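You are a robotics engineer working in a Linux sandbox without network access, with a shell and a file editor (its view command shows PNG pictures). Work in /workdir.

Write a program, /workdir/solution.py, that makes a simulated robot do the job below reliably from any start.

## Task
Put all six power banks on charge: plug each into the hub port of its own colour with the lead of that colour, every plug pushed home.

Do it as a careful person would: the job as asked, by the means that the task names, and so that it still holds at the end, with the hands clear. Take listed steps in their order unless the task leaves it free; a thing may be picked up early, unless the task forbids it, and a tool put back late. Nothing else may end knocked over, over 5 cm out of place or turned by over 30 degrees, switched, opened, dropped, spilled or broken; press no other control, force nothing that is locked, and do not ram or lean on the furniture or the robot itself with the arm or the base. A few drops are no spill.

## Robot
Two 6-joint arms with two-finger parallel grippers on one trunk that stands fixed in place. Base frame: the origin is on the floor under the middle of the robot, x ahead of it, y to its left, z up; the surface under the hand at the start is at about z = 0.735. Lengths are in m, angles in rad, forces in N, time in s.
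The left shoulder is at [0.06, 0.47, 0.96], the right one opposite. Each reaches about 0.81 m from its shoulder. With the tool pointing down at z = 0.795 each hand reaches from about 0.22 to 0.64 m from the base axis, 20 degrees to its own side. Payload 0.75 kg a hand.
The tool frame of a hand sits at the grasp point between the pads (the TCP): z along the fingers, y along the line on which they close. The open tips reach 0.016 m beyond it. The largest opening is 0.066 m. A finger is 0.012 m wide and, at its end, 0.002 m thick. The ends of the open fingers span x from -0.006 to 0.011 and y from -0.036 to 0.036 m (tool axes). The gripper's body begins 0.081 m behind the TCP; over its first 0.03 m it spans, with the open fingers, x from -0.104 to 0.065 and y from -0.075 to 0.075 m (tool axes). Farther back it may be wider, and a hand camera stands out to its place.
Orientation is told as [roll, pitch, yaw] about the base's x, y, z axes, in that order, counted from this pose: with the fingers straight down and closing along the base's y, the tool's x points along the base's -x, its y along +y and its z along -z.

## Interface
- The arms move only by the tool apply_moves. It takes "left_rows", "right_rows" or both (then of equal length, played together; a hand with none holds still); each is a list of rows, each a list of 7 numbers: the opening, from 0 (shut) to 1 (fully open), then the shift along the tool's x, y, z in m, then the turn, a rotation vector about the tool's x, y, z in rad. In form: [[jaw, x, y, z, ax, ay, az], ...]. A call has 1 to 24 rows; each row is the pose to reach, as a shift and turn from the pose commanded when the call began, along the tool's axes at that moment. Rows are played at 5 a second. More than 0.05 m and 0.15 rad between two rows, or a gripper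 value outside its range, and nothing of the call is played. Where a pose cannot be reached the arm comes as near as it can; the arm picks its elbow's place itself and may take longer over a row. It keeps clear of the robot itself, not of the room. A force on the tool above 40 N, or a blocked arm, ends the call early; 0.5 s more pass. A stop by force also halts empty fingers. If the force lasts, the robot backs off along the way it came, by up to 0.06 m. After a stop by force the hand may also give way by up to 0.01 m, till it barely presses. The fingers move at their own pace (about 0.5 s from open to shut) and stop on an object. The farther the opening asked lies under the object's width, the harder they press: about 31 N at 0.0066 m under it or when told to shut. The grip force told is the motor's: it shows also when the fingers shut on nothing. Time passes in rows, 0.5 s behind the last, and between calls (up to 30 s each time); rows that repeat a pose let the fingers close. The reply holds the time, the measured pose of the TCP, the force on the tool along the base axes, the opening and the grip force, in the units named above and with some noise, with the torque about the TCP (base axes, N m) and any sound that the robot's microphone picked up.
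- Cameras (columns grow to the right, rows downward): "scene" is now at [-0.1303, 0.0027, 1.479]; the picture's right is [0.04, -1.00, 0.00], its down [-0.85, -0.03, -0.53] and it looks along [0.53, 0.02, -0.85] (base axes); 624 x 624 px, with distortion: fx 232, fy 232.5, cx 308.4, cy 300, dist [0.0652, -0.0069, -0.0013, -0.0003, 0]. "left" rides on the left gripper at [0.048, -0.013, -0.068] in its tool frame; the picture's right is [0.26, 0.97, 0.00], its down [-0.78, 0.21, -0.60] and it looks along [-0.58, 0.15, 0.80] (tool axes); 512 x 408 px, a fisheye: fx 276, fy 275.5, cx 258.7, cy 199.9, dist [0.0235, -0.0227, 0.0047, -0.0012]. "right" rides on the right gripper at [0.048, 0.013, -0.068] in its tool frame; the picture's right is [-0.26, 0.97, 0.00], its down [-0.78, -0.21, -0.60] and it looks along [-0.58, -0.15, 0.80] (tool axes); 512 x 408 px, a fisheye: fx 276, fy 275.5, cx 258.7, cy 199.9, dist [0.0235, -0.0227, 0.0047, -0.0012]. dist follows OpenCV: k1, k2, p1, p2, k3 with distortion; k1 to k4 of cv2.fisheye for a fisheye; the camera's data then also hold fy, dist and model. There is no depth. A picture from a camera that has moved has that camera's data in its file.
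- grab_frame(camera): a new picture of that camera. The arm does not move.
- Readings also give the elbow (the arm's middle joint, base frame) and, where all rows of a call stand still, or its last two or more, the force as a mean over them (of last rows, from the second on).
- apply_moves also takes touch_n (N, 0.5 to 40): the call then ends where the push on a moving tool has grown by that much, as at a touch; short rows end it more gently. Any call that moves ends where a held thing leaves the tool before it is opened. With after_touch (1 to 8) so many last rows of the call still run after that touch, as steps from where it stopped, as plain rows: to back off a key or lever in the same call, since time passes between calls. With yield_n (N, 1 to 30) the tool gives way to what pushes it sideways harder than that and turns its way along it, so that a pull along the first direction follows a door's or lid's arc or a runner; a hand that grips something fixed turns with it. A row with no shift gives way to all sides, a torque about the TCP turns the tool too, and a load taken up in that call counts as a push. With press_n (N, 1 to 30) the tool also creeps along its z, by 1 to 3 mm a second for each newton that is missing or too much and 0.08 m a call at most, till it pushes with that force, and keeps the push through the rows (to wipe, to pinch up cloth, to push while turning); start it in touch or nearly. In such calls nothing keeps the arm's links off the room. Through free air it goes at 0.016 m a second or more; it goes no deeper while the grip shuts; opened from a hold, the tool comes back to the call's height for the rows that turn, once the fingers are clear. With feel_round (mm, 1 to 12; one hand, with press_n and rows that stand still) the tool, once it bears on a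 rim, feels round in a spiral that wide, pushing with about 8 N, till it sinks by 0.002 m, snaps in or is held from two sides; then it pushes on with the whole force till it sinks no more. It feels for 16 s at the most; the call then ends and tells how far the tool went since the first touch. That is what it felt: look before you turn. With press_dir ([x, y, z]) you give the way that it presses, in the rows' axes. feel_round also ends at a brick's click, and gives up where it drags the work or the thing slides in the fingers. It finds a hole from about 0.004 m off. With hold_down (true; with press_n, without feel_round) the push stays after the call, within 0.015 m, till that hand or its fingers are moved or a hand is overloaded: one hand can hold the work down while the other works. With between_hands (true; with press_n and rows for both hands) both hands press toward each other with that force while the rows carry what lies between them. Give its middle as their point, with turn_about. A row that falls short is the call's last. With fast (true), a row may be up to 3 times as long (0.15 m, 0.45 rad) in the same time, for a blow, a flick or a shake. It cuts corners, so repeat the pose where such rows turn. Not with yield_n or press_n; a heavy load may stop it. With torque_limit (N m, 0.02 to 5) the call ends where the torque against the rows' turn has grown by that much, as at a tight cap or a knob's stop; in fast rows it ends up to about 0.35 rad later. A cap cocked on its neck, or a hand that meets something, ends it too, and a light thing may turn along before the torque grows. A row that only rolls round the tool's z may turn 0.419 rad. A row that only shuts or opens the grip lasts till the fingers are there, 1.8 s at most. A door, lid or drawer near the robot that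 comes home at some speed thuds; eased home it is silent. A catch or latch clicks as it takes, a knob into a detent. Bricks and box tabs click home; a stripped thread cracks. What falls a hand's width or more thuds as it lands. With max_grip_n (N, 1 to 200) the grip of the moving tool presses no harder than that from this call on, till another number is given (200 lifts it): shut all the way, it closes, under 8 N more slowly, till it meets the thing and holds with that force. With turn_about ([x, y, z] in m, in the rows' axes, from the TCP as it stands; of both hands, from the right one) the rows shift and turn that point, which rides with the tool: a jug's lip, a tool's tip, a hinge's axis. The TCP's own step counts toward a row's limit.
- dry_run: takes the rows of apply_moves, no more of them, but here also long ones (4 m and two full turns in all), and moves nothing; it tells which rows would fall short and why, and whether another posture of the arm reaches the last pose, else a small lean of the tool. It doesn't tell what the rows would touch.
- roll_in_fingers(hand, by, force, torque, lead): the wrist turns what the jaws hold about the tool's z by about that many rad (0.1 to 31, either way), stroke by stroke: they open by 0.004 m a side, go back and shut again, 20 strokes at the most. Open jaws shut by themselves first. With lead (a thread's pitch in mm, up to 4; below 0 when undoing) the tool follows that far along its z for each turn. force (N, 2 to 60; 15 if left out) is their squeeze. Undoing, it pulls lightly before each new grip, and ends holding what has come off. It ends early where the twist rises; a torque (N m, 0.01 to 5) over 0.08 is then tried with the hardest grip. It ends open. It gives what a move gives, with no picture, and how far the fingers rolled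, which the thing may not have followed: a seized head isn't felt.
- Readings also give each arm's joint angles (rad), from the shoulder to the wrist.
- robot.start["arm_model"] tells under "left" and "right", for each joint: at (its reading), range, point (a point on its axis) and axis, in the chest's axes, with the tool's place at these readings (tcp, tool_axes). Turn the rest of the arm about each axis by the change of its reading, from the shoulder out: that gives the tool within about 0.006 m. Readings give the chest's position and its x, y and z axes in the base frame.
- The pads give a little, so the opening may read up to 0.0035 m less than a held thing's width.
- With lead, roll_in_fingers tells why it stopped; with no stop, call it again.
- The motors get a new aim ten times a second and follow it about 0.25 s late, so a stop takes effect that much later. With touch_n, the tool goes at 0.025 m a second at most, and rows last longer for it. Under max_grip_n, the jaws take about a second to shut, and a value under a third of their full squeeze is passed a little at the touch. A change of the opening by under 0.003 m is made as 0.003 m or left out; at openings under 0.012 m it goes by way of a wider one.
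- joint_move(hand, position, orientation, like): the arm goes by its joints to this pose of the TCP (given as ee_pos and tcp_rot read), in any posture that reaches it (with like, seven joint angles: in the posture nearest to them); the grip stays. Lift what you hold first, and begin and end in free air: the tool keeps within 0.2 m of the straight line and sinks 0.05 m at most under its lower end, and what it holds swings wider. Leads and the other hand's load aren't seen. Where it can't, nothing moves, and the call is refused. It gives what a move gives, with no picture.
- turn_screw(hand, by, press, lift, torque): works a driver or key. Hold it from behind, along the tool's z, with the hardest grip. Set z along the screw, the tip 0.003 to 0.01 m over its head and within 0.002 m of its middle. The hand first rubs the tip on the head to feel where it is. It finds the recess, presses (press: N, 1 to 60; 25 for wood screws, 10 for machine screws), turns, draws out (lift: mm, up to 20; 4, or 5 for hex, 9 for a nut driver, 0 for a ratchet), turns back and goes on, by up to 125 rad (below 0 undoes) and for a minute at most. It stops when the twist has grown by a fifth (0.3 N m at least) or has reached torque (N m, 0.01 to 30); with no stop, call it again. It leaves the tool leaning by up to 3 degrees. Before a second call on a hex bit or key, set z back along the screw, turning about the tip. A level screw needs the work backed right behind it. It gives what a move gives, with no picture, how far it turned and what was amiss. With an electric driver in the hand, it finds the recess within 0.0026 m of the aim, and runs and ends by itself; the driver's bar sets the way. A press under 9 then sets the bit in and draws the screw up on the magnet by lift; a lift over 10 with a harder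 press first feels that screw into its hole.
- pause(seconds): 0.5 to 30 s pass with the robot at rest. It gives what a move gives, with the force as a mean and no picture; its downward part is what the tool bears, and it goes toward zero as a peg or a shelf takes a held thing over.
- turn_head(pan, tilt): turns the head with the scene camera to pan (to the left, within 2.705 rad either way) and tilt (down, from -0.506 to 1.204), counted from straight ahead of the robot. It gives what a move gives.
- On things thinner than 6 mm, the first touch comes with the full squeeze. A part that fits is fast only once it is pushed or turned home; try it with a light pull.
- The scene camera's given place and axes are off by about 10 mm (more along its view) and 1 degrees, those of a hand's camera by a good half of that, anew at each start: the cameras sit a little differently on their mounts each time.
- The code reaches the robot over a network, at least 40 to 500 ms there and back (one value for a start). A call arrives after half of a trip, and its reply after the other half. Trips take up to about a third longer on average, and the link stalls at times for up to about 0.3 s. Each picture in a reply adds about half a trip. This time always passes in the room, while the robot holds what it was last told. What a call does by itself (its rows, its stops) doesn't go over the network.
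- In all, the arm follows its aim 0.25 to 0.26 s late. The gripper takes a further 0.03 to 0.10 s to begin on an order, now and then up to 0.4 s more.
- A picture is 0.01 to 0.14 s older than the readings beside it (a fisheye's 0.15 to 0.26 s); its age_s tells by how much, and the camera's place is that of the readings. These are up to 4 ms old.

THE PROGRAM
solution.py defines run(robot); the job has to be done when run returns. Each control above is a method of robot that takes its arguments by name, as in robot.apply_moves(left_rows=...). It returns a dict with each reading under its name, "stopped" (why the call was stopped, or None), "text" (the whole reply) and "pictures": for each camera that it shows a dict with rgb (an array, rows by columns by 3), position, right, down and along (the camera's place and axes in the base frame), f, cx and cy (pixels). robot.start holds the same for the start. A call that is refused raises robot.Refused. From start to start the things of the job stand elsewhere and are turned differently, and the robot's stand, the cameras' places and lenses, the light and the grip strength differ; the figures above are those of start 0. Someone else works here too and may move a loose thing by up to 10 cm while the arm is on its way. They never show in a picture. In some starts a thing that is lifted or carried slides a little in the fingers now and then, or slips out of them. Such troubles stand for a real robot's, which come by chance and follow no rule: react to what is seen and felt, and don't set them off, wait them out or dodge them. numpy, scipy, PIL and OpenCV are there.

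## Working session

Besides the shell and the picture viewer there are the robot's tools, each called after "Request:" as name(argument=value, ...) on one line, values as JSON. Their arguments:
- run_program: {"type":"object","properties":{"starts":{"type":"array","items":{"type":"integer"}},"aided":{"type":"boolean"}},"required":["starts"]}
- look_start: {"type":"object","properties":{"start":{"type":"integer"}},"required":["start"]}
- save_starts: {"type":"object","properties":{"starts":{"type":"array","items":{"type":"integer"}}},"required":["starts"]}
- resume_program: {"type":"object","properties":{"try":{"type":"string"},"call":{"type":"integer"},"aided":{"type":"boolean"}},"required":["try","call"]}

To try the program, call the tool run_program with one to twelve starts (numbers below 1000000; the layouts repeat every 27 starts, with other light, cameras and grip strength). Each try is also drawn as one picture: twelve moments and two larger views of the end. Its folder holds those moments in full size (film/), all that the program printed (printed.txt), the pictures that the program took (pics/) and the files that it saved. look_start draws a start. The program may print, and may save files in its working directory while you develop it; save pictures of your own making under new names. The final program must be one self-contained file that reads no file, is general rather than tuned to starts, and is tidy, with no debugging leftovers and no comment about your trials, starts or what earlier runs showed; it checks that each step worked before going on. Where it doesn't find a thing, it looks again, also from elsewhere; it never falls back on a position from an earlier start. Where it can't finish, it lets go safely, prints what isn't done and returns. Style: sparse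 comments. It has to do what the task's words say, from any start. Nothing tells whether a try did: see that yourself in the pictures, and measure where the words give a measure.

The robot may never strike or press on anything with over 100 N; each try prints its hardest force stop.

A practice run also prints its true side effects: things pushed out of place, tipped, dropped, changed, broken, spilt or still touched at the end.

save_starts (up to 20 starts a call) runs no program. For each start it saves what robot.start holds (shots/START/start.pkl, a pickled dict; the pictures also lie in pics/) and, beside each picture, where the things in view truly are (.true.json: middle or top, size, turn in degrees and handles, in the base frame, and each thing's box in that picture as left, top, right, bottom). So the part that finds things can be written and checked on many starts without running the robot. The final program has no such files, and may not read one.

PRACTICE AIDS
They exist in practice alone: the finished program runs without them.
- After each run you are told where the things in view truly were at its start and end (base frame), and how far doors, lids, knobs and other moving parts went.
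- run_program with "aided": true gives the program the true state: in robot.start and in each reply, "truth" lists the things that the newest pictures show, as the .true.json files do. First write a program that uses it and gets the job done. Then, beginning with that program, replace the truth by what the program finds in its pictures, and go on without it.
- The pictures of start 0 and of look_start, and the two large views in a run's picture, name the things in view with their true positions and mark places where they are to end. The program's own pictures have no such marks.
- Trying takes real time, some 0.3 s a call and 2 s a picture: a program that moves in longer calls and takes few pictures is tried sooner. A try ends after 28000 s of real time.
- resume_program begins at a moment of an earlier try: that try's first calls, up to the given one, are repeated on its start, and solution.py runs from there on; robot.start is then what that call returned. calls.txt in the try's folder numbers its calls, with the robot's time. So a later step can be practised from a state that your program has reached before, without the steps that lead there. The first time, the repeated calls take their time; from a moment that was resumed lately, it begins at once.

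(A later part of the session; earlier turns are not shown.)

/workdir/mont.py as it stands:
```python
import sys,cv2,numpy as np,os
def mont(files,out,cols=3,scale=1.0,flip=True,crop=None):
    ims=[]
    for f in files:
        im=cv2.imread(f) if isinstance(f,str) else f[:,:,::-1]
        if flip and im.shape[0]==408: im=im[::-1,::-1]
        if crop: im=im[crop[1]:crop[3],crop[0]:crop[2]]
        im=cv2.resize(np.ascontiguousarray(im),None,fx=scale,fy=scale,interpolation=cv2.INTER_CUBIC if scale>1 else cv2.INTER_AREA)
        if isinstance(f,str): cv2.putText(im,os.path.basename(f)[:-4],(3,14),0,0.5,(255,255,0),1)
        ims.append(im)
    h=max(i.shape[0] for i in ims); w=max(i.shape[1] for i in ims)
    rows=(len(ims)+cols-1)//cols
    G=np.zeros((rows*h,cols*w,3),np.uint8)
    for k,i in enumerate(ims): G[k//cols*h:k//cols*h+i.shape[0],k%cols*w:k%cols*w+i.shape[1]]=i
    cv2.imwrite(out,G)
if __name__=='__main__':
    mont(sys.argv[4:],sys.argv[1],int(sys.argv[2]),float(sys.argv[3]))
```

Request:
run_program(starts=[105,106,107,108,109,112,113,118,121,125,126,137])

```text
start 105: the program ran to its end; ended at 6533 s after 4391 calls; force stops 1, the hardest at 51 N; side effects: none; picture: runs/046_start105/film.png
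truly, at the start (base frame, m): short red lead middle [0.408, 0.266, 0.738]; wide red plug middle [0.492, 0.284, 0.739], turned -101.0 degrees; narrow red plug middle [0.485, 0.244, 0.739], turned -101.0 degrees; short yellow lead middle [0.23, -0.02, 0.737]; wide yellow plug middle [0.288, 0.042, 0.739], turned -57.0 degrees; narrow yellow plug middle [0.311, 0.009, 0.739], turned -57.0 degrees; short green lead middle [0.335, 0.239, 0.737]; wide green plug middle [0.419, 0.252, 0.739], turned -95.0 degrees; narrow green plug middle [0.416, 0.213, 0.739], turned -95.0 degrees; short blue lead middle [0.346, -0.412, 0.737]; wide blue plug middle [0.432, -0.414, 0.739], turned -105.0 degrees; narrow blue plug middle [0.422, -0.452, 0.739], turned -105.0 degrees; short pink lead middle [0.451, -0.477, 0.737]; wide pink plug middle [0.535, -0.452, 0.739], turned -107.0 degrees; narrow pink plug middle [0.525, -0.49, 0.739], turned -107.0 degrees; short white lead middle [0.263, -0.361, 0.737]
truly, at the end (base frame, m): short red lead middle [0.353, 0.011, 0.776]; wide red plug middle [0.389, 0.053, 0.763], turned -83.0 degrees; narrow red plug middle [0.443, 0.03, 0.808], turned -83.0 degrees; short yellow lead middle [0.364, -0.047, 0.776]; wide yellow plug middle [0.396, -0.003, 0.763], turned -83.0 degrees; narrow yellow plug middle [0.45, -0.023, 0.809], turned -87.0 degrees; short green lead middle [0.397, -0.119, 0.793]; wide green plug middle [0.402, -0.059, 0.763], turned -83.0 degrees; narrow green plug middle [0.455, -0.08, 0.809], turned -83.0 degrees; short blue lead middle [0.247, -0.259, 0.746]; wide blue plug middle [0.207, -0.276, 0.744], turned 72.0 degrees; narrow blue plug middle [0.243, -0.301, 0.742], turned 14.0 degrees; short pink lead middle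 [0.412, -0.19, 0.781]; wide pink plug middle [0.409, -0.191, 0.74], turned -58.0 degrees; narrow pink plug middle [0.458, -0.189, 0.791], turned 98.0 degrees; short white lead middle [0.444, -0.201, 0.785]
pped; trying again
the right hand was stopped; trying again
the right hand was stopped; trying again
the narrow green plug is not where it was; trying again
the narrow green plug is not where it was; trying again
something is in the way of the right hand; trying again
the narrow pink plug is not where it was; trying again
something is in the way of the right hand; trying again
the narrow pink plug is not where it was; trying again
missed the pink cord; trying again
missed the pink cord; trying again
missed the pink cord; trying again
missed the pink cord; trying again
could not make out the port
could not make out the port; trying again
could not follow the white cord; trying again
could not make out the port
could not make out the port
could not make out the port
the right hand was stopped
found no grip on the white cord; trying again
found no grip on the white cord; trying again
found no grip on the white cord; trying again
found no grip on the white cord; trying again
found no grip on the white cord; trying again
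found no grip on the white cord; trying again
missed the pink cord; trying again
missed the pink cord; trying again
the narrow pink plug is not where it was; trying again
missed the pink cord; trying again
could not line up the narrow pink plug; trying again
the narrow pink plug is not where it was; trying again
missed the wide pink plug; trying again
missed the wide pink plug; trying again
the narrow pink plug is not where it was; trying again
could not follow the pink cord; trying again
found no grip on the white cord; trying again
could not follow the white cord; trying again
found no grip on the white cord; trying again
found no grip on the white cord; trying again
found no grip on the white cord; trying again
found no grip on the white cord; trying again
found no grip on the white cord; trying again
found no grip on the white cord; trying again
found no grip on the white cord; trying again
found no grip on the white cord; trying again
found no grip on the white cord; trying again
found no grip on the white cord; trying again
found no grip on the white cord; trying again
found no grip on the white cord; trying again
found no grip on the white cord; trying again
found no grip on the white cord; trying again
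found no grip on the white cord; trying again
found no grip on the white cord; trying again
found no grip on the white cord; trying again
Not plugged in: wide blue plug, narrow blue plug, wide pink plug, narrow pink plug, wide white plug

start 106: the program ran to its end; ended at 1452 s after 716 calls; force stops 0; side effects: none; picture: runs/046_start106/film.png
truly, at the start (base frame, m): short red lead middle [0.55, 0.27, 0.738]; wide red plug middle [0.609, 0.33, 0.739], turned -53.0 degrees; narrow red plug middle [0.633, 0.298, 0.739], turned -53.0 degrees; short yellow lead middle [0.443, 0.254, 0.737]; wide yellow plug middle [0.528, 0.266, 0.739], turned -95.0 degrees; narrow yellow plug middle [0.525, 0.226, 0.739], turned -95.0 degrees; short green lead middle [0.416, 0.374, 0.737]; wide green plug middle [0.502, 0.372, 0.739], turned -105.0 degrees; narrow green plug middle [0.492, 0.333, 0.739], turned -105.0 degrees; short blue lead middle [0.503, -0.307, 0.738]; wide blue plug middle [0.586, -0.28, 0.739], turned -89.0 degrees; narrow blue plug middle [0.587, -0.32, 0.739], turned -89.0 degrees; short pink lead middle [0.494, -0.455, 0.737]; wide pink plug middle [0.562, -0.403, 0.739], turned -66.0 degrees; narrow pink plug middle [0.578, -0.439, 0.739], turned -66.0 degrees; short white lead middle [0.439, -0.301, 0.737]
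truly, at the end (base frame, m): short red lead middle [0.391, 0.104, 0.782]; wide red plug middle [0.447, 0.122, 0.763], turned -99.0 degrees; narrow red plug middle [0.494, 0.086, 0.808], turned -99.0 degrees; short yellow lead middle [0.383, 0.044, 0.78]; wide yellow plug middle [0.438, 0.067, 0.763], turned -99.0 degrees; narrow yellow plug middle [0.484, 0.031, 0.808], turned -99.0 degrees; short green lead middle [0.388, -0.025, 0.778]; wide green plug middle [0.428, 0.011, 0.763], turned -97.0 degrees; narrow green plug middle [0.475, -0.024, 0.808], turned -101.0 degrees; short blue lead middle [0.368, -0.065, 0.767]; wide blue plug middle [0.42, -0.044, 0.763], turned -100.0 degrees; narrow blue plug middle [0.465, -0.079, 0.808], turned -99.0 degrees; short pink lead middle [0.355, -0.123, 0.78]; wide pink plug middle [0.411, -0.099, 0.763], turned -99.0 degrees; narrow pink plug middle [0.457, -0.135, 0.808], turned -99.0 degrees; short white lead middle [0.347, -0.179, 0.782]
All six power banks are on charge.

start 107: the program ran to its end; ended at 1251 s after 713 calls; force stops 0; side effects: none; picture: runs/046_start107/film.png
truly, at the start (base frame, m): short red lead middle [0.507, 0.416, 0.737]; wide red plug middle [0.591, 0.402, 0.739], turned -113.0 degrees; narrow red plug middle [0.576, 0.365, 0.739], turned -113.0 degrees; short yellow lead middle [0.337, 0.256, 0.737]; wide yellow plug middle [0.419, 0.279, 0.739], turned -88.0 degrees; narrow yellow plug middle [0.422, 0.239, 0.739], turned -88.0 degrees; short green lead middle [0.43, 0.313, 0.737]; wide green plug middle [0.512, 0.332, 0.739], turned -87.0 degrees; narrow green plug middle [0.515, 0.292, 0.739], turned -87.0 degrees; short blue lead middle [0.519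, -0.311, 0.737]; wide blue plug middle [0.604, -0.302, 0.739], turned -98.0 degrees; narrow blue plug middle [0.599, -0.342, 0.739], turned -98.0 degrees; short pink lead middle [0.445, -0.415, 0.737]; wide pink plug middle [0.527, -0.388, 0.739], turned -86.0 degrees; narrow pink plug middle [0.53, -0.428, 0.739], turned -86.0 degrees; short white lead middle [0.302, -0.263, 0.737]
truly, at the end (base frame, m): short red lead middle [0.405, 0.155, 0.779]; wide red plug middle [0.461, 0.177, 0.763], turned -101.0 degrees; narrow red plug middle [0.505, 0.14, 0.808], turned -101.0 degrees; short yellow lead middle [0.394, 0.1, 0.779]; wide yellow plug middle [0.45, 0.122, 0.763], turned -101.0 degrees; narrow yellow plug middle [0.494, 0.084, 0.808], turned -101.0 degrees; short green lead middle [0.382, 0.051, 0.78]; wide green plug middle [0.439, 0.067, 0.763], turned -101.0 degrees; narrow green plug middle [0.484, 0.029, 0.808], turned -101.0 degrees; short blue lead middle [0.372, -0.01, 0.779]; wide blue plug middle [0.428, 0.012, 0.763], turned -101.0 degrees; narrow blue plug middle [0.473, -0.025, 0.808], turned -101.0 degrees; short pink lead middle [0.359, -0.064, 0.779]; wide pink plug middle [0.417, -0.043, 0.763], turned -101.0 degrees; narrow pink plug middle [0.46, -0.08, 0.808], turned -101.0 degrees; short white lead middle [0.35, -0.122, 0.783]
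All six power banks are on charge.

start 108: the program ran to its end; ended at 1379 s after 812 calls; force stops 0; side effects: none; picture: runs/046_start108/film.png
truly, at the start (base frame, m): short red lead middle [0.46, 0.337, 0.737]; wide red plug middle [0.535, 0.378, 0.739], turned -75.0 degrees; narrow red plug middle [0.546, 0.34, 0.739], turned -75.0 degrees; short yellow lead middle [0.275, 0.21, 0.737]; wide yellow plug middle [0.348, 0.255, 0.739], turned -71.0 degrees; narrow yellow plug middle [0.361, 0.217, 0.739], turned -71.0 degrees; short green lead middle [0.428, 0.53, 0.737]; wide green plug middle [0.512, 0.513, 0.739], turned -115.0 degrees; narrow green plug middle [0.495, 0.477, 0.739], turned -115.0 degrees; short blue lead middle [0.455, -0.352, 0.738]; wide blue plug middle [0.515, -0.29, 0.74], turned -57.0 degrees; narrow blue plug middle [0.536, -0.324, 0.739], turned -59.0 degrees; short pink lead middle [0.508, -0.287, 0.737]; wide pink plug middle [0.591, -0.269, 0.739], turned -92.0 degrees; narrow pink plug middle [0.591, -0.309, 0.739], turned -91.0 degrees; short white lead middle [0.353, -0.185, 0.737]
truly, at the end (base frame, m): short red lead middle [0.379, 0.207, 0.779]; wide red plug middle [0.433, 0.233, 0.763], turned -97.0 degrees; narrow red plug middle [0.48, 0.199, 0.808], turned -97.0 degrees; short yellow lead middle [0.375, 0.158, 0.767]; wide yellow plug middle [0.426, 0.178, 0.763], turned -98.0 degrees; narrow yellow plug middle [0.473, 0.143, 0.808], turned -97.0 degrees; short green lead middle [0.367, 0.099, 0.768]; wide green plug middle [0.419, 0.122, 0.763], turned -97.0 degrees; narrow green plug middle [0.466, 0.087, 0.808], turned -97.0 degrees; short blue lead middle [0.357, 0.039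, 0.78]; wide blue plug middle [0.411, 0.066, 0.763], turned -97.0 degrees; narrow blue plug middle [0.458, 0.031, 0.808], turned -97.0 degrees; short pink lead middle [0.35, -0.014, 0.779]; wide pink plug middle [0.404, 0.01, 0.763], turned -97.0 degrees; narrow pink plug middle [0.452, -0.024, 0.808], turned -97.0 degrees; short white lead middle [0.343, -0.072, 0.782]
missed the yellow cord; trying again
All six power banks are on charge.

start 109: the program ran to its end; ended at 1675 s after 838 calls; force stops 0; side effects: none; picture: runs/046_start109/film.png
truly, at the start (base frame, m): short red lead middle [0.455, 0.231, 0.737]; wide red plug middle [0.541, 0.234, 0.739], turned -102.0 degrees; narrow red plug middle [0.533, 0.194, 0.739], turned -102.0 degrees; short yellow lead middle [0.272, 0.06, 0.737]; wide yellow plug middle [0.341, 0.111, 0.739], turned -67.0 degrees; narrow yellow plug middle [0.357, 0.074, 0.739], turned -67.0 degrees; short green lead middle [0.407, 0.31, 0.737]; wide green plug middle [0.487, 0.343, 0.739], turned -82.0 degrees; narrow green plug middle [0.493, 0.303, 0.739], turned -82.0 degrees; short blue lead middle [0.467, -0.271, 0.737]; wide blue plug middle [0.55, -0.289, 0.739], turned -116.0 degrees; narrow blue plug middle [0.534, -0.325, 0.739], turned -116.0 degrees; short pink lead middle [0.496, -0.521, 0.737]; wide pink plug middle [0.561, -0.465, 0.739], turned -63.0 degrees; narrow pink plug middle [0.58, -0.501, 0.739], turned -63.0 degrees; short white lead middle [0.312, -0.116, 0.737]
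truly, at the end (base frame, m): short red lead middle [0.431, 0.06, 0.781]; wide red plug middle [0.459, 0.106, 0.763], turned -85.0 degrees; narrow red plug middle [0.512, 0.082, 0.808], turned -87.0 degrees; short yellow lead middle [0.415, 0.015, 0.78]; wide yellow plug middle [0.464, 0.05, 0.763], turned -85.0 degrees; narrow yellow plug middle [0.517, 0.026, 0.808], turned -85.0 degrees; short green lead middle [0.422, -0.037, 0.768]; wide green plug middle [0.468, -0.006, 0.763], turned -86.0 degrees; narrow green plug middle [0.521, -0.03, 0.808], turned -86.0 degrees; short blue lead middle [0.424, -0.099, 0.78]; wide blue plug middle [0.472, -0.062, 0.763], turned -85.0 degrees; narrow blue plug middle [0.526, -0.086, 0.808], turned -86.0 degrees; short pink lead middle [0.429, -0.153, 0.779]; wide pink plug middle [0.476, -0.118, 0.763], turned -86.0 degrees; narrow pink plug middle [0.53, -0.142, 0.809], turned -86.0 degrees; short white lead middle [0.433, -0.211, 0.782]
missed the yellow cord; trying again
the right hand was stopped; trying again
All six power banks are on charge.

start 112: the program ran to its end; ended at 1422 s after 750 calls; force stops 0; side effects: none; picture: runs/046_start112/film.png
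truly, at the start (base frame, m): short red lead middle [0.382, 0.292, 0.737]; wide red plug middle [0.452, 0.333, 0.739], turned -65.0 degrees; narrow red plug middle [0.47, 0.297, 0.739], turned -65.0 degrees; short yellow lead middle [0.235, 0.227, 0.737]; wide yellow plug middle [0.313, 0.262, 0.739], turned -80.0 degrees; narrow yellow plug middle [0.321, 0.222, 0.739], turned -80.0 degrees; short green lead middle [0.315, 0.46, 0.737]; wide green plug middle [0.398, 0.437, 0.739], turned -120.0 degrees; narrow green plug middle [0.378, 0.402, 0.739], turned -120.0 degrees; short blue lead middle [0.442, -0.258, 0.739]; wide blue plug middle [0.518, -0.249, 0.739], turned -100.0 degrees; narrow blue plug middle [0.511, -0.289, 0.739], turned -100.0 degrees; short pink lead middle [0.447, -0.459, 0.737]; wide pink plug middle [0.504, -0.395, 0.739], turned -56.0 degrees; narrow pink plug middle [0.527, -0.428, 0.739], turned -56.0 degrees; short white lead middle [0.311, -0.273, 0.737]
truly, at the end (base frame, m): short red lead middle [0.296, 0.142, 0.783]; wide red plug middle [0.351, 0.161, 0.763], turned -93.0 degrees; narrow red plug middle [0.401, 0.13, 0.808], turned -93.0 degrees; short yellow lead middle [0.295, 0.076, 0.78]; wide yellow plug middle [0.348, 0.105, 0.763], turned -93.0 degrees; narrow yellow plug middle [0.397, 0.074, 0.808], turned -93.0 degrees; short green lead middle [0.293, 0.019, 0.779]; wide green plug middle [0.345, 0.049, 0.763], turned -93.0 degrees; narrow green plug middle [0.395, 0.018, 0.808], turned -93.0 degrees; short blue lead middle [0.302, -0.03, 0.781]; wide blue plug middle [0.342, -0.007, 0.763], turned -93.0 degrees; narrow blue plug middle [0.392, -0.037, 0.809], turned -93.0 degrees; short pink lead middle [0.287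, -0.092, 0.779]; wide pink plug middle [0.339, -0.063, 0.763], turned -93.0 degrees; narrow pink plug middle [0.389, -0.093, 0.809], turned -93.0 degrees; short white lead middle [0.284, -0.15, 0.783]
All six power banks are on charge.

start 113: the program ran to its end; ended at 1209 s after 718 calls; force stops 0; side effects: none; picture: runs/046_start113/film.png
truly, at the start (base frame, m): short red lead middle [0.527, 0.307, 0.737]; wide red plug middle [0.596, 0.321, 0.739], turned -67.0 degrees; narrow red plug middle [0.612, 0.285, 0.739], turned -67.0 degrees; short yellow lead middle [0.397, 0.25, 0.737]; wide yellow plug middle [0.472, 0.29, 0.739], turned -76.0 degrees; narrow yellow plug middle [0.483, 0.251, 0.739], turned -76.0 degrees; short green lead middle [0.487, 0.439, 0.737]; wide green plug middle [0.55, 0.497, 0.739], turned -61.0 degrees; narrow green plug middle [0.57, 0.462, 0.739], turned -61.0 degrees; short blue lead middle [0.573, -0.293, 0.738]; wide blue plug middle [0.622, -0.224, 0.739], turned -50.0 degrees; narrow blue plug middle [0.651, -0.253, 0.739], turned -50.0 degrees; short pink lead middle [0.525, -0.309, 0.737]; wide pink plug middle [0.606, -0.337, 0.74], turned -124.0 degrees; narrow pink plug middle [0.584, -0.373, 0.739], turned -124.0 degrees; short white lead middle [0.369, -0.295, 0.737]
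truly, at the end (base frame, m): short red lead middle [0.355, 0.145, 0.792]; wide red plug middle [0.401, 0.145, 0.763], turned -77.0 degrees; narrow red plug middle [0.457, 0.13, 0.809], turned -77.0 degrees; short yellow lead middle [0.371, 0.049, 0.783]; wide yellow plug middle [0.414, 0.091, 0.763], turned -77.0 degrees; narrow yellow plug middle [0.47, 0.075, 0.808], turned -77.0 degrees; short green lead middle [0.385, -0.006, 0.779]; wide green plug middle [0.426, 0.036, 0.763], turned -77.0 degrees; narrow green plug middle [0.483, 0.021, 0.808], turned -77.0 degrees; short blue lead middle [0.396, -0.06, 0.779]; wide blue plug middle [0.439, -0.019, 0.763], turned -77.0 degrees; narrow blue plug middle [0.495, -0.034, 0.808], turned -77.0 degrees; short pink lead middle [0.408, -0.115, 0.779]; wide pink plug middle [0.451, -0.073, 0.763], turned -77.0 degrees; narrow pink plug middle [0.506, -0.089, 0.808], turned -77.0 degrees; short white lead middle [0.423, -0.172, 0.782]
All six power banks are on charge.

start 118: the program ran to its end; ended at 1532 s after 765 calls; force stops 0; side effects: none; picture: runs/046_start118/film.png
truly, at the start (base frame, m): short red lead middle [0.311, 0.322, 0.737]; wide red plug middle [0.389, 0.358, 0.739], turned -79.0 degrees; narrow red plug middle [0.397, 0.319, 0.739], turned -79.0 degrees; short yellow lead middle [0.243, 0.179, 0.736]; wide yellow plug middle [0.304, 0.239, 0.739], turned -59.0 degrees; narrow yellow plug middle [0.325, 0.205, 0.739], turned -59.0 degrees; short green lead middle [0.496, 0.357, 0.737]; wide green plug middle [0.555, 0.419, 0.739], turned -57.0 degrees; narrow green plug middle [0.577, 0.386, 0.739], turned -57.0 degrees; short blue lead middle [0.444,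 -0.364, 0.737]; wide blue plug middle [0.52, -0.325, 0.739], turned -76.0 degrees; narrow blue plug middle [0.53, -0.364, 0.739], turned -76.0 degrees; short pink lead middle [0.342, -0.428, 0.737]; wide pink plug middle [0.427, -0.437, 0.739], turned -110.0 degrees; narrow pink plug middle [0.414, -0.475, 0.739], turned -110.0 degrees; short white lead middle [0.465, -0.176, 0.737]
truly, at the end (base frame, m): short red lead middle [0.388, 0.155, 0.778]; wide red plug middle [0.439, 0.187, 0.763], turned -92.0 degrees; narrow red plug middle [0.489, 0.156, 0.808], turned -91.0 degrees; short yellow lead middle [0.386, 0.1, 0.779]; wide yellow plug middle [0.438, 0.131, 0.763], turned -92.0 degrees; narrow yellow plug middle [0.488, 0.1, 0.808], turned -91.0 degrees; short green lead middle [0.384, 0.045, 0.779]; wide green plug middle [0.436, 0.075, 0.763], turned -92.0 degrees; narrow green plug middle [0.487, 0.044, 0.808], turned -92.0 degrees; short blue lead middle [0.382, -0.012, 0.78]; wide blue plug middle [0.434, 0.018, 0.763], turned -92.0 degrees; narrow blue plug middle [0.484, -0.011, 0.808], turned -92.0 degrees; short pink lead middle [0.38, -0.067, 0.78]; wide pink plug middle [0.432, -0.038, 0.763], turned -92.0 degrees; narrow pink plug middle [0.482, -0.067, 0.808], turned -92.0 degrees; short white lead middle [0.379, -0.125, 0.783]
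All six power banks are on charge.

start 121: the program ran to its end; ended at 1680 s after 942 calls; force stops 0; side effects: none; picture: runs/046_start121/film.png
truly, at the start (base frame, m): short red lead middle [0.454, 0.267, 0.737]; wide red plug middle [0.525, 0.314, 0.739], turned -70.0 degrees; narrow red plug middle [0.539, 0.277, 0.739], turned -70.0 degrees; short yellow lead middle [0.403, 0.163, 0.737]; wide yellow plug middle [0.479, 0.202, 0.739], turned -76.0 degrees; narrow yellow plug middle [0.489, 0.163, 0.739], turned -76.0 degrees; short green lead middle [0.27, 0.337, 0.737]; wide green plug middle [0.355, 0.326, 0.739], turned -111.0 degrees; narrow green plug middle [0.341, 0.289, 0.739], turned -111.0 degrees; short blue lead middle [0.428, -0.458, 0.737]; wide blue plug middle [0.497, -0.408, 0.739], turned -68.0 degrees; narrow blue plug middle [0.513, -0.444, 0.739], turned -68.0 degrees; short pink lead middle [0.454, -0.528, 0.737]; wide pink plug middle [0.536, -0.504, 0.739], turned -88.0 degrees; narrow pink plug middle [0.538, -0.544, 0.739], turned -88.0 degrees; short white lead middle [0.313, -0.321, 0.737]
truly, at the end (base frame, m): short red lead middle [0.355, 0.054, 0.778]; wide red plug middle [0.411, 0.077, 0.763], turned -100.0 degrees; narrow red plug middle [0.456, 0.039, 0.808], turned -99.0 degrees; short yellow lead middle [0.359, -0.015, 0.778]; wide yellow plug middle [0.401, 0.022, 0.763], turned -99.0 degrees; narrow yellow plug middle [0.447, -0.015, 0.808], turned -100.0 degrees; short green lead middle [0.34, -0.053, 0.766]; wide green plug middle [0.392, -0.033, 0.763], turned -100.0 degrees; narrow green plug middle [0.437, -0.07, 0.808], turned -100.0 degrees; short blue lead middle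 [0.327, -0.113, 0.78]; wide blue plug middle [0.382, -0.089, 0.763], turned -99.0 degrees; narrow blue plug middle [0.428, -0.125, 0.808], turned -100.0 degrees; short pink lead middle [0.317, -0.166, 0.776]; wide pink plug middle [0.372, -0.144, 0.763], turned -100.0 degrees; narrow pink plug middle [0.417, -0.18, 0.808], turned -100.0 degrees; short white lead middle [0.308, -0.226, 0.78]
could not line up the wide pink plug; trying again
All six power banks are on charge.

start 125: the program ran to its end; ended at 1262 s after 787 calls; force stops 0; side effects: none; picture: runs/046_start125/film.png
truly, at the start (base frame, m): short red lead middle [0.402, 0.32, 0.737]; wide red plug middle [0.487, 0.306, 0.739], turned -113.0 degrees; narrow red plug middle [0.472, 0.269, 0.739], turned -113.0 degrees; short yellow lead middle [0.285, 0.217, 0.737]; wide yellow plug middle [0.356, 0.264, 0.739], turned -70.0 degrees; narrow yellow plug middle [0.37, 0.227, 0.739], turned -70.0 degrees; short green lead middle [0.371, 0.426, 0.737]; wide green plug middle [0.456, 0.418, 0.739], turned -109.0 degrees; narrow green plug middle [0.444, 0.38, 0.739], turned -109.0 degrees; short blue lead middle [0.257, -0.317, 0.737]; wide blue plug middle [0.339, -0.293, 0.739], turned -88.0 degrees; narrow blue plug middle [0.342, -0.333, 0.739], turned -88.0 degrees; short pink lead middle [0.389, -0.394, 0.737]; wide pink plug middle [0.446, -0.331, 0.739], turned -56.0 degrees; narrow pink plug middle [0.469, -0.363, 0.739], turned -56.0 degrees; short white lead middle [0.434, -0.234, 0.737]
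truly, at the end (base frame, m): short red lead middle [0.319, 0.12, 0.769]; wide red plug middle [0.366, 0.15, 0.763], turned -87.0 degrees; narrow red plug middle [0.419, 0.125, 0.808], turned -86.0 degrees; short yellow lead middle [0.323, 0.062, 0.768]; wide yellow plug middle [0.37, 0.094, 0.763], turned -86.0 degrees; narrow yellow plug middle [0.423, 0.069, 0.808], turned -86.0 degrees; short green lead middle [0.328, 0.005, 0.767]; wide green plug middle [0.373, 0.038, 0.763], turned -86.0 degrees; narrow green plug middle [0.426, 0.012, 0.808], turned -86.0 degrees; short blue lead middle [0.329, -0.048, 0.77]; wide blue plug middle [0.377, -0.018, 0.763], turned -86.0 degrees; narrow blue plug middle [0.43, -0.042, 0.808], turned -87.0 degrees; short pink lead middle [0.333, -0.105, 0.77]; wide pink plug middle [0.38, -0.074, 0.763], turned -86.0 degrees; narrow pink plug middle [0.433, -0.098, 0.808], turned -87.0 degrees; short white lead middle [0.336, -0.167, 0.782]
missed the blue cord; trying again
the right hand was stopped; trying again
All six power banks are on charge.

start 126: the program ran to its end; ended at 1337 s after 765 calls; force stops 0; side effects: none; picture: runs/046_start126/film.png
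truly, at the start (base frame, m): short red lead middle [0.475, 0.393, 0.738]; wide red plug middle [0.56, 0.388, 0.739], turned -107.0 degrees; narrow red plug middle [0.549, 0.349, 0.739], turned -108.0 degrees; short yellow lead middle [0.413, 0.268, 0.737]; wide yellow plug middle [0.498, 0.264, 0.739], turned -106.0 degrees; narrow yellow plug middle [0.488, 0.225, 0.739], turned -106.0 degrees; short green lead middle [0.537, 0.346, 0.737]; wide green plug middle [0.618, 0.32, 0.739], turned -122.0 degrees; narrow green plug middle [0.598, 0.285, 0.739], turned -122.0 degrees; short blue lead middle [0.328, -0.313, 0.737]; wide blue plug middle [0.413, -0.3, 0.739], turned -95.0 degrees; narrow blue plug middle [0.41, -0.34, 0.739], turned -95.0 degrees; short pink lead middle [0.54, -0.347, 0.737]; wide pink plug middle [0.612, -0.301, 0.739], turned -71.0 degrees; narrow pink plug middle [0.625, -0.338, 0.739], turned -71.0 degrees; short white lead middle [0.36, -0.157, 0.737]
truly, at the end (base frame, m): short red lead middle [0.426, 0.13, 0.769]; wide red plug middle [0.474, 0.159, 0.763], turned -88.0 degrees; narrow red plug middle [0.526, 0.131, 0.808], turned -88.0 degrees; short yellow lead middle [0.429, 0.07, 0.768]; wide yellow plug middle [0.476, 0.102, 0.763], turned -87.0 degrees; narrow yellow plug middle [0.528, 0.076, 0.808], turned -88.0 degrees; short green lead middle [0.428, 0.012, 0.779]; wide green plug middle [0.478, 0.047, 0.763], turned -88.0 degrees; narrow green plug middle [0.53, 0.019, 0.808], turned -88.0 degrees; short blue lead middle [0.429, -0.042, 0.778]; wide blue plug middle [0.479, -0.01, 0.763], turned -88.0 degrees; narrow blue plug middle [0.53, -0.036, 0.808], turned -88.0 degrees; short pink lead middle [0.43,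 -0.099, 0.779]; wide pink plug middle [0.481, -0.066, 0.763], turned -88.0 degrees; narrow pink plug middle [0.532, -0.092, 0.808], turned -88.0 degrees; short white lead middle [0.434, -0.157, 0.784]
All six power banks are on charge.

start 137: the program ran to its end; ended at 1301 s after 736 calls; force stops 0; side effects: none; picture: runs/046_start137/film.png
truly, at the start (base frame, m): short red lead middle [0.353, 0.172, 0.737]; wide red plug middle [0.428, 0.212, 0.739], turned -76.0 degrees; narrow red plug middle [0.439, 0.174, 0.739], turned -76.0 degrees; short yellow lead middle [0.288, 0.146, 0.738]; wide yellow plug middle [0.368, 0.128, 0.74], turned -117.0 degrees; narrow yellow plug middle [0.359, 0.092, 0.739], turned -118.0 degrees; short green lead middle [0.356, 0.264, 0.737]; wide green plug middle [0.413, 0.328, 0.739], turned -55.0 degrees; narrow green plug middle [0.436, 0.295, 0.739], turned -55.0 degrees; short blue lead middle [0.389, -0.501, 0.737]; wide blue plug middle [0.474, -0.495, 0.739], turned -100.0 degrees; narrow blue plug middle [0.468, -0.534, 0.739], turned -100.0 degrees; short pink lead middle [0.272, -0.614, 0.737]; wide pink plug middle [0.349, -0.576, 0.739], turned -78.0 degrees; narrow pink plug middle [0.358, -0.615, 0.739], turned -78.0 degrees; short white lead middle [0.401, -0.407, 0.737]
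truly, at the end (base frame, m): short red lead middle [0.283, -0.023, 0.783]; wide red plug middle [0.334, 0.009, 0.763], turned -89.0 degrees; narrow red plug middle [0.385, -0.018, 0.808], turned -88.0 degrees; short yellow lead middle [0.285, -0.081, 0.784]; wide yellow plug middle [0.335, -0.047, 0.763], turned -89.0 degrees; narrow yellow plug middle [0.387, -0.074, 0.808], turned -88.0 degrees; short green lead middle [0.285, -0.133, 0.787]; wide green plug middle [0.337, -0.104, 0.763], turned -89.0 degrees; narrow green plug middle [0.388, -0.13, 0.808], turned -89.0 degrees; short blue lead middle [0.288, -0.193, 0.778]; wide blue plug middle [0.338, -0.16, 0.763], turned -89.0 degrees; narrow blue plug middle [0.39, -0.187, 0.808], turned -88.0 degrees; short pink lead middle [0.29, -0.248, 0.778]; wide pink plug middle [0.339, -0.216, 0.763], turned -89.0 degrees; narrow pink plug middle [0.392, -0.242, 0.808], turned -89.0 degrees; short white lead middle [0.292, -0.307, 0.78]
something is in the way of the right hand; trying again
All six power banks are on charge.
```

```bash
cd /workdir; cp solution.py tmp/final_046.py; head -40 runs/046_start105/printed.txt; ls runs/046_start105/pics | wc -l; ls runs/046_start105/pics | head -150 | tr '\n' ' '; head -3 runs/046_start105/calls.txt; grep -c . runs/046_start105/calls.txt; grep -n joint_move runs/046_start105/calls.txt | head -20
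```

```text
the right hand was stopped; trying again
the narrow blue plug is not where it was; trying again
the narrow blue plug has turned in the fingers; trying again
the right hand was stopped; trying again
the narrow blue plug is not where it was; trying again
missed the blue cord; trying again
missed the blue cord; trying again
the narrow blue plug is not where it was; trying again
found no grip on the narrow blue plug as it lies; trying again
the narrow blue plug is not where it was; trying again
missed the blue cord; trying again
missed the blue cord; trying again
missed the narrow blue plug; trying again
the right hand was stopped; trying again
the blue cord is not where it was; trying again
missed the blue cord; trying again
the right hand was stopped; trying again
the right hand was stopped; trying again
found no grip on the narrow blue plug as it lies; trying again
missed the blue cord; trying again
missed the narrow blue plug; trying again
the right hand was stopped; trying again
the right hand was stopped; trying again
missed the blue cord; trying again
found no grip on the wide blue plug as it lies; trying again
the wide blue plug is not where it was; trying again
missed the narrow blue plug; trying again
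missed the narrow blue plug; trying again
the right hand was stopped; trying again
the right hand was stopped; trying again
the right hand was stopped; trying again
the narrow green plug is not where it was; trying again
the narrow green plug is not where it was; trying again
something is in the way of the right hand; trying again
the narrow pink plug is not where it was; trying again
something is in the way of the right hand; trying again
the narrow pink plug is not where it was; trying again
missed the pink cord; trying again
missed the pink cord; trying again
missed the pink cord; trying again
2750
000_left.json 000_left.png 000_right.json 000_right.png 000_scene.json 000_scene.png 006_left.json 006_left.png 008_left.json 008_left.png 013_right.json 013_right.png 015_right.json 015_right.png 018_scene.json 018_scene.png 020_left.json 020_left.png 024_right.json 024_right.png 027_right.json 027_right.png 029_right.json 029_right.png 033_left.json 033_left.png 036_left.json 036_left.png 040_right.json 040_right.png 042_right.json 042_right.png 046_left.json 046_left.png 049_left.json 049_left.png 053_right.json 053_right.png 056_right.json 056_right.png 061_right.json 061_right.png 073_left.json 073_left.png 076_left.json 076_left.png 080_right.json 080_right.png 1000_right.json 1000_right.png 1002_right.json 1002_right.png 1023_right.json 1023_right.png 1025_right.json 1025_right.png 1027_right.json 1027_right.png 1029_right.json 1029_right.png 1032_right.json 1032_right.png 1034_right.json 1034_right.png 1036_right.json 1036_right.png 1038_right.json 1038_right.png 1042_left.json 1042_left.png 1045_right.json 1045_right.png 1047_right.json 1047_right.png 1049_right.json 1049_right.png 1051_right.json 1051_right.png 1053_right.json 1053_right.png 1055_right.json 1055_right.png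 1057_right.json 1057_right.png 1059_right.json 1059_right.png 1061_right.json 1061_right.png 1066_right.json 1066_right.png 1068_right.json 1068_right.png 1070_right.json 1070_right.png 1072_right.json 1072_right.png 1074_right.json 1074_right.png 1077_right.json 1077_right.png 1079_right.json 1079_right.png 1081_right.json 1081_right.png 1083_right.json 1083_right.png 108_left.json 108_left.png 110_left.json 110_left.png 1110_right.json 1110_right.png 1112_right.json 1112_right.png 1114_right.json 1114_right.png 1116_right.json 1116_right.png 1118_right.json 1118_right.png 1121_right.json 1121_right.png 1123_right.json 1123_right.png 1125_right.json 1125_right.png 1127_right.json 1127_right.png 1129_right.json 1129_right.png 1131_right.json 1131_right.png 1133_right.json 1133_right.png 1135_right.json 1135_right.png 1159_right.json 1159_right.png 1161_right.json 1161_right.png 1163_right.json 1163_right.png 1165_right.json 1165_right.png 1168_right.json 1168_right.png 1170_right.json 1170_right.png 1172_right.json 1172_right.png 1 4.0 s apply_moves
2 7.2 s apply_moves
3 9.0 s apply_moves
4391
568:568 961.8 s joint_move
896:896 1433.8 s joint_move
929:929 1483.7 s joint_move
955:955 1519.0 s joint_move
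959:959 1525.3 s joint_move
978:978 1547.5 s joint_move
1002:1002 1595.2 s joint_move
1093:1093 1750.2 s joint_move
1151:1151 1833.3 s joint_move
1182:1182 1882.0 s joint_move
1232:1232 1961.9 s joint_move
1267:1267 2014.3 s joint_move
1299:1299 2066.2 s joint_move
1355:1355 2144.0 s joint_move
1388:1388 2191.6 s joint_move
1417:1417 2244.2 s joint_move
1439:1439 2281.1 s joint_move
1480:1480 2336.3 s joint_move
1496:1496 2370.7 s joint_move
1517:1517 2405.5 s joint_move
```

View /workdir/runs/046_start105/film.png

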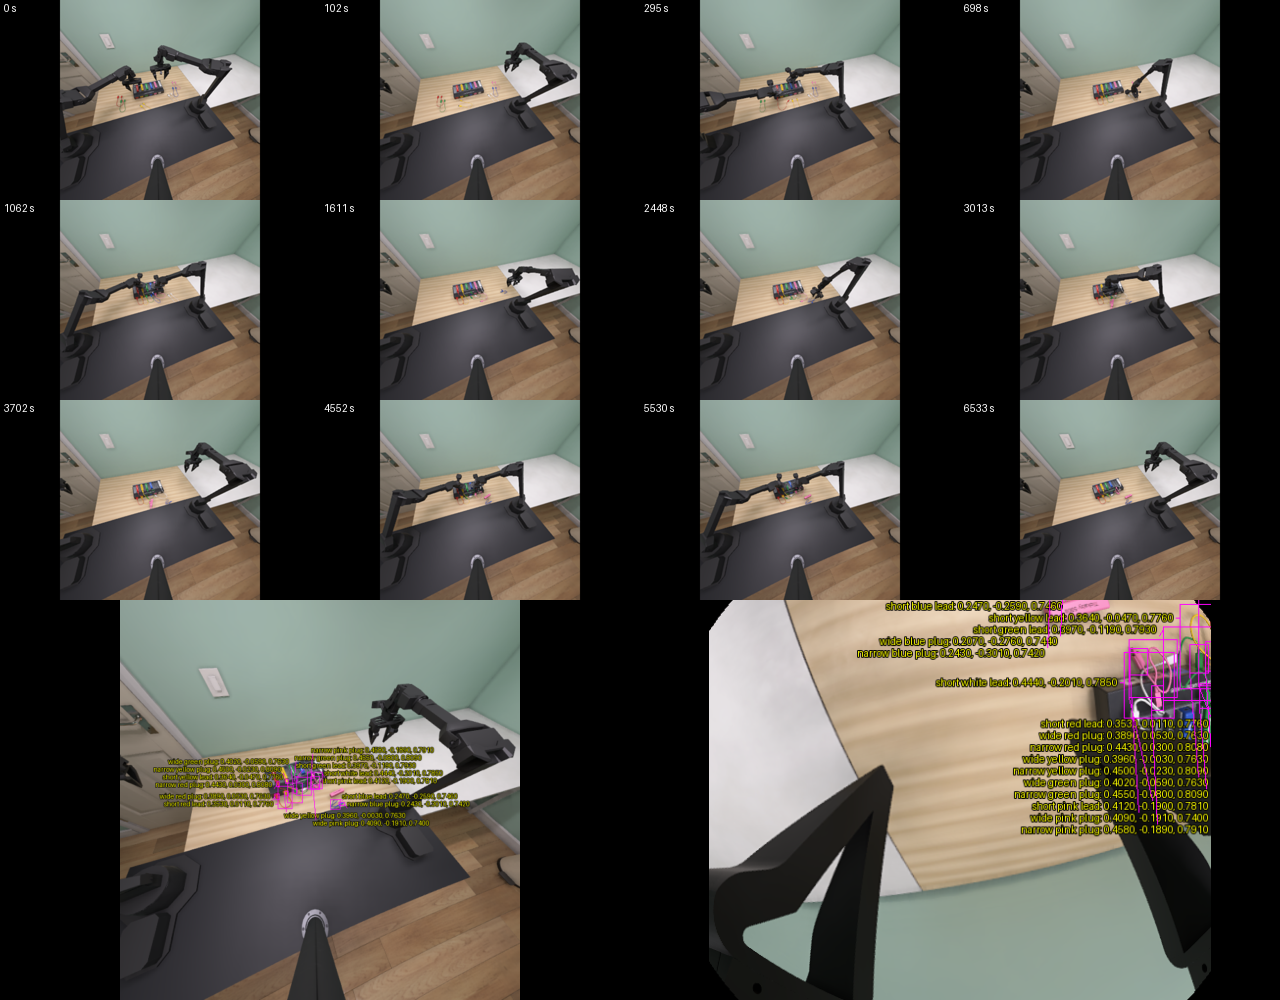

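```bash
cd /workdir; cat > t_p.py <<'E'
import sys,glob,os,cv2,numpy as np
from mont import mont
run=sorted(glob.glob('runs/'+sys.argv[1]+'*'))[0]; lo,hi=int(sys.argv[2]),int(sys.argv[3]); st=int(sys.argv[4]) if len(sys.argv)>4 else 1
F=sorted((int(os.path.basename(f).split('_')[0]),f) for f in glob.glob(run+'/pics/*.png'))
F=[x for x in F if lo<=x[0]<=hi][::st][:30]
ims=[]
for n,f in F:
    im=cv2.imread(f)[:,:,::-1]; im=np.ascontiguousarray(im[::-1,::-1]); im=cv2.resize(im,(256,204) if len(F)>12 else (384,306),interpolation=cv2.INTER_AREA)
    cv2.putText(im,os.path.basename(f)[:-4],(3,14),0,0.5,(0,255,255),1); ims.append(im)
mont(ims,'tmp/a.png',6 if len(F)>12 else 4,1.0,flip=False)
E
python3 t_p.py 046_start105 480 680
```

```text
(no output)
```

View /workdir/tmp/a.png

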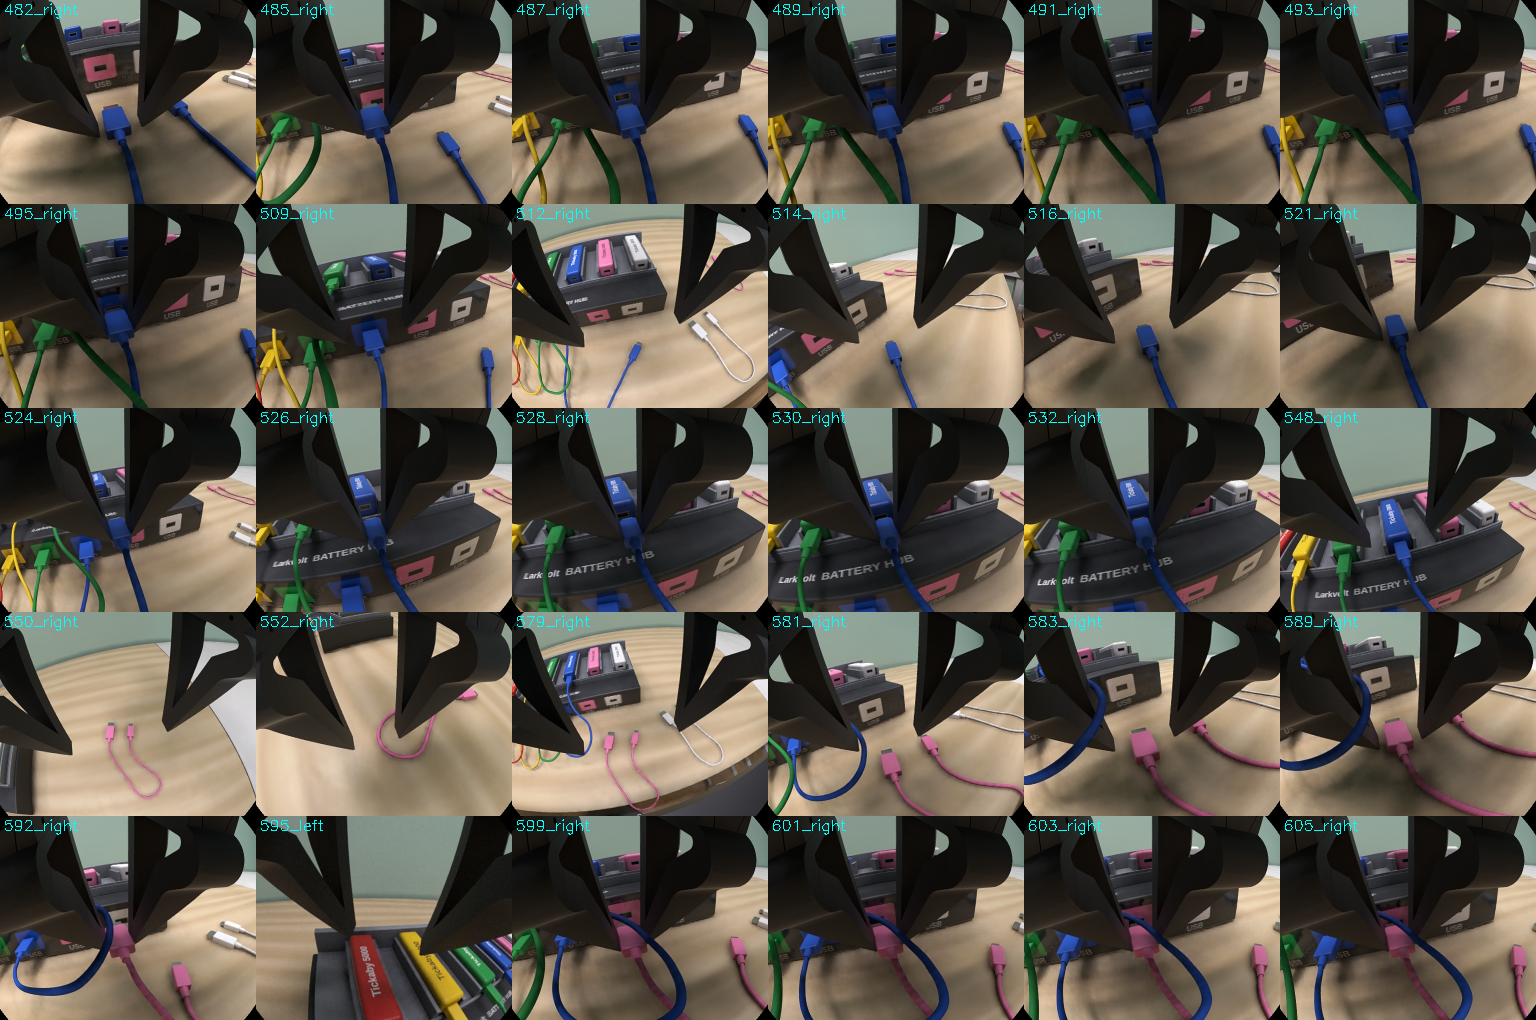

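```bash
cd /workdir; python3 t_p.py 046_start105 606 800; cp tmp/a.png tmp/b.png;  python3 t_p.py 046_start105 790 1010
```

```text
(no output)
```

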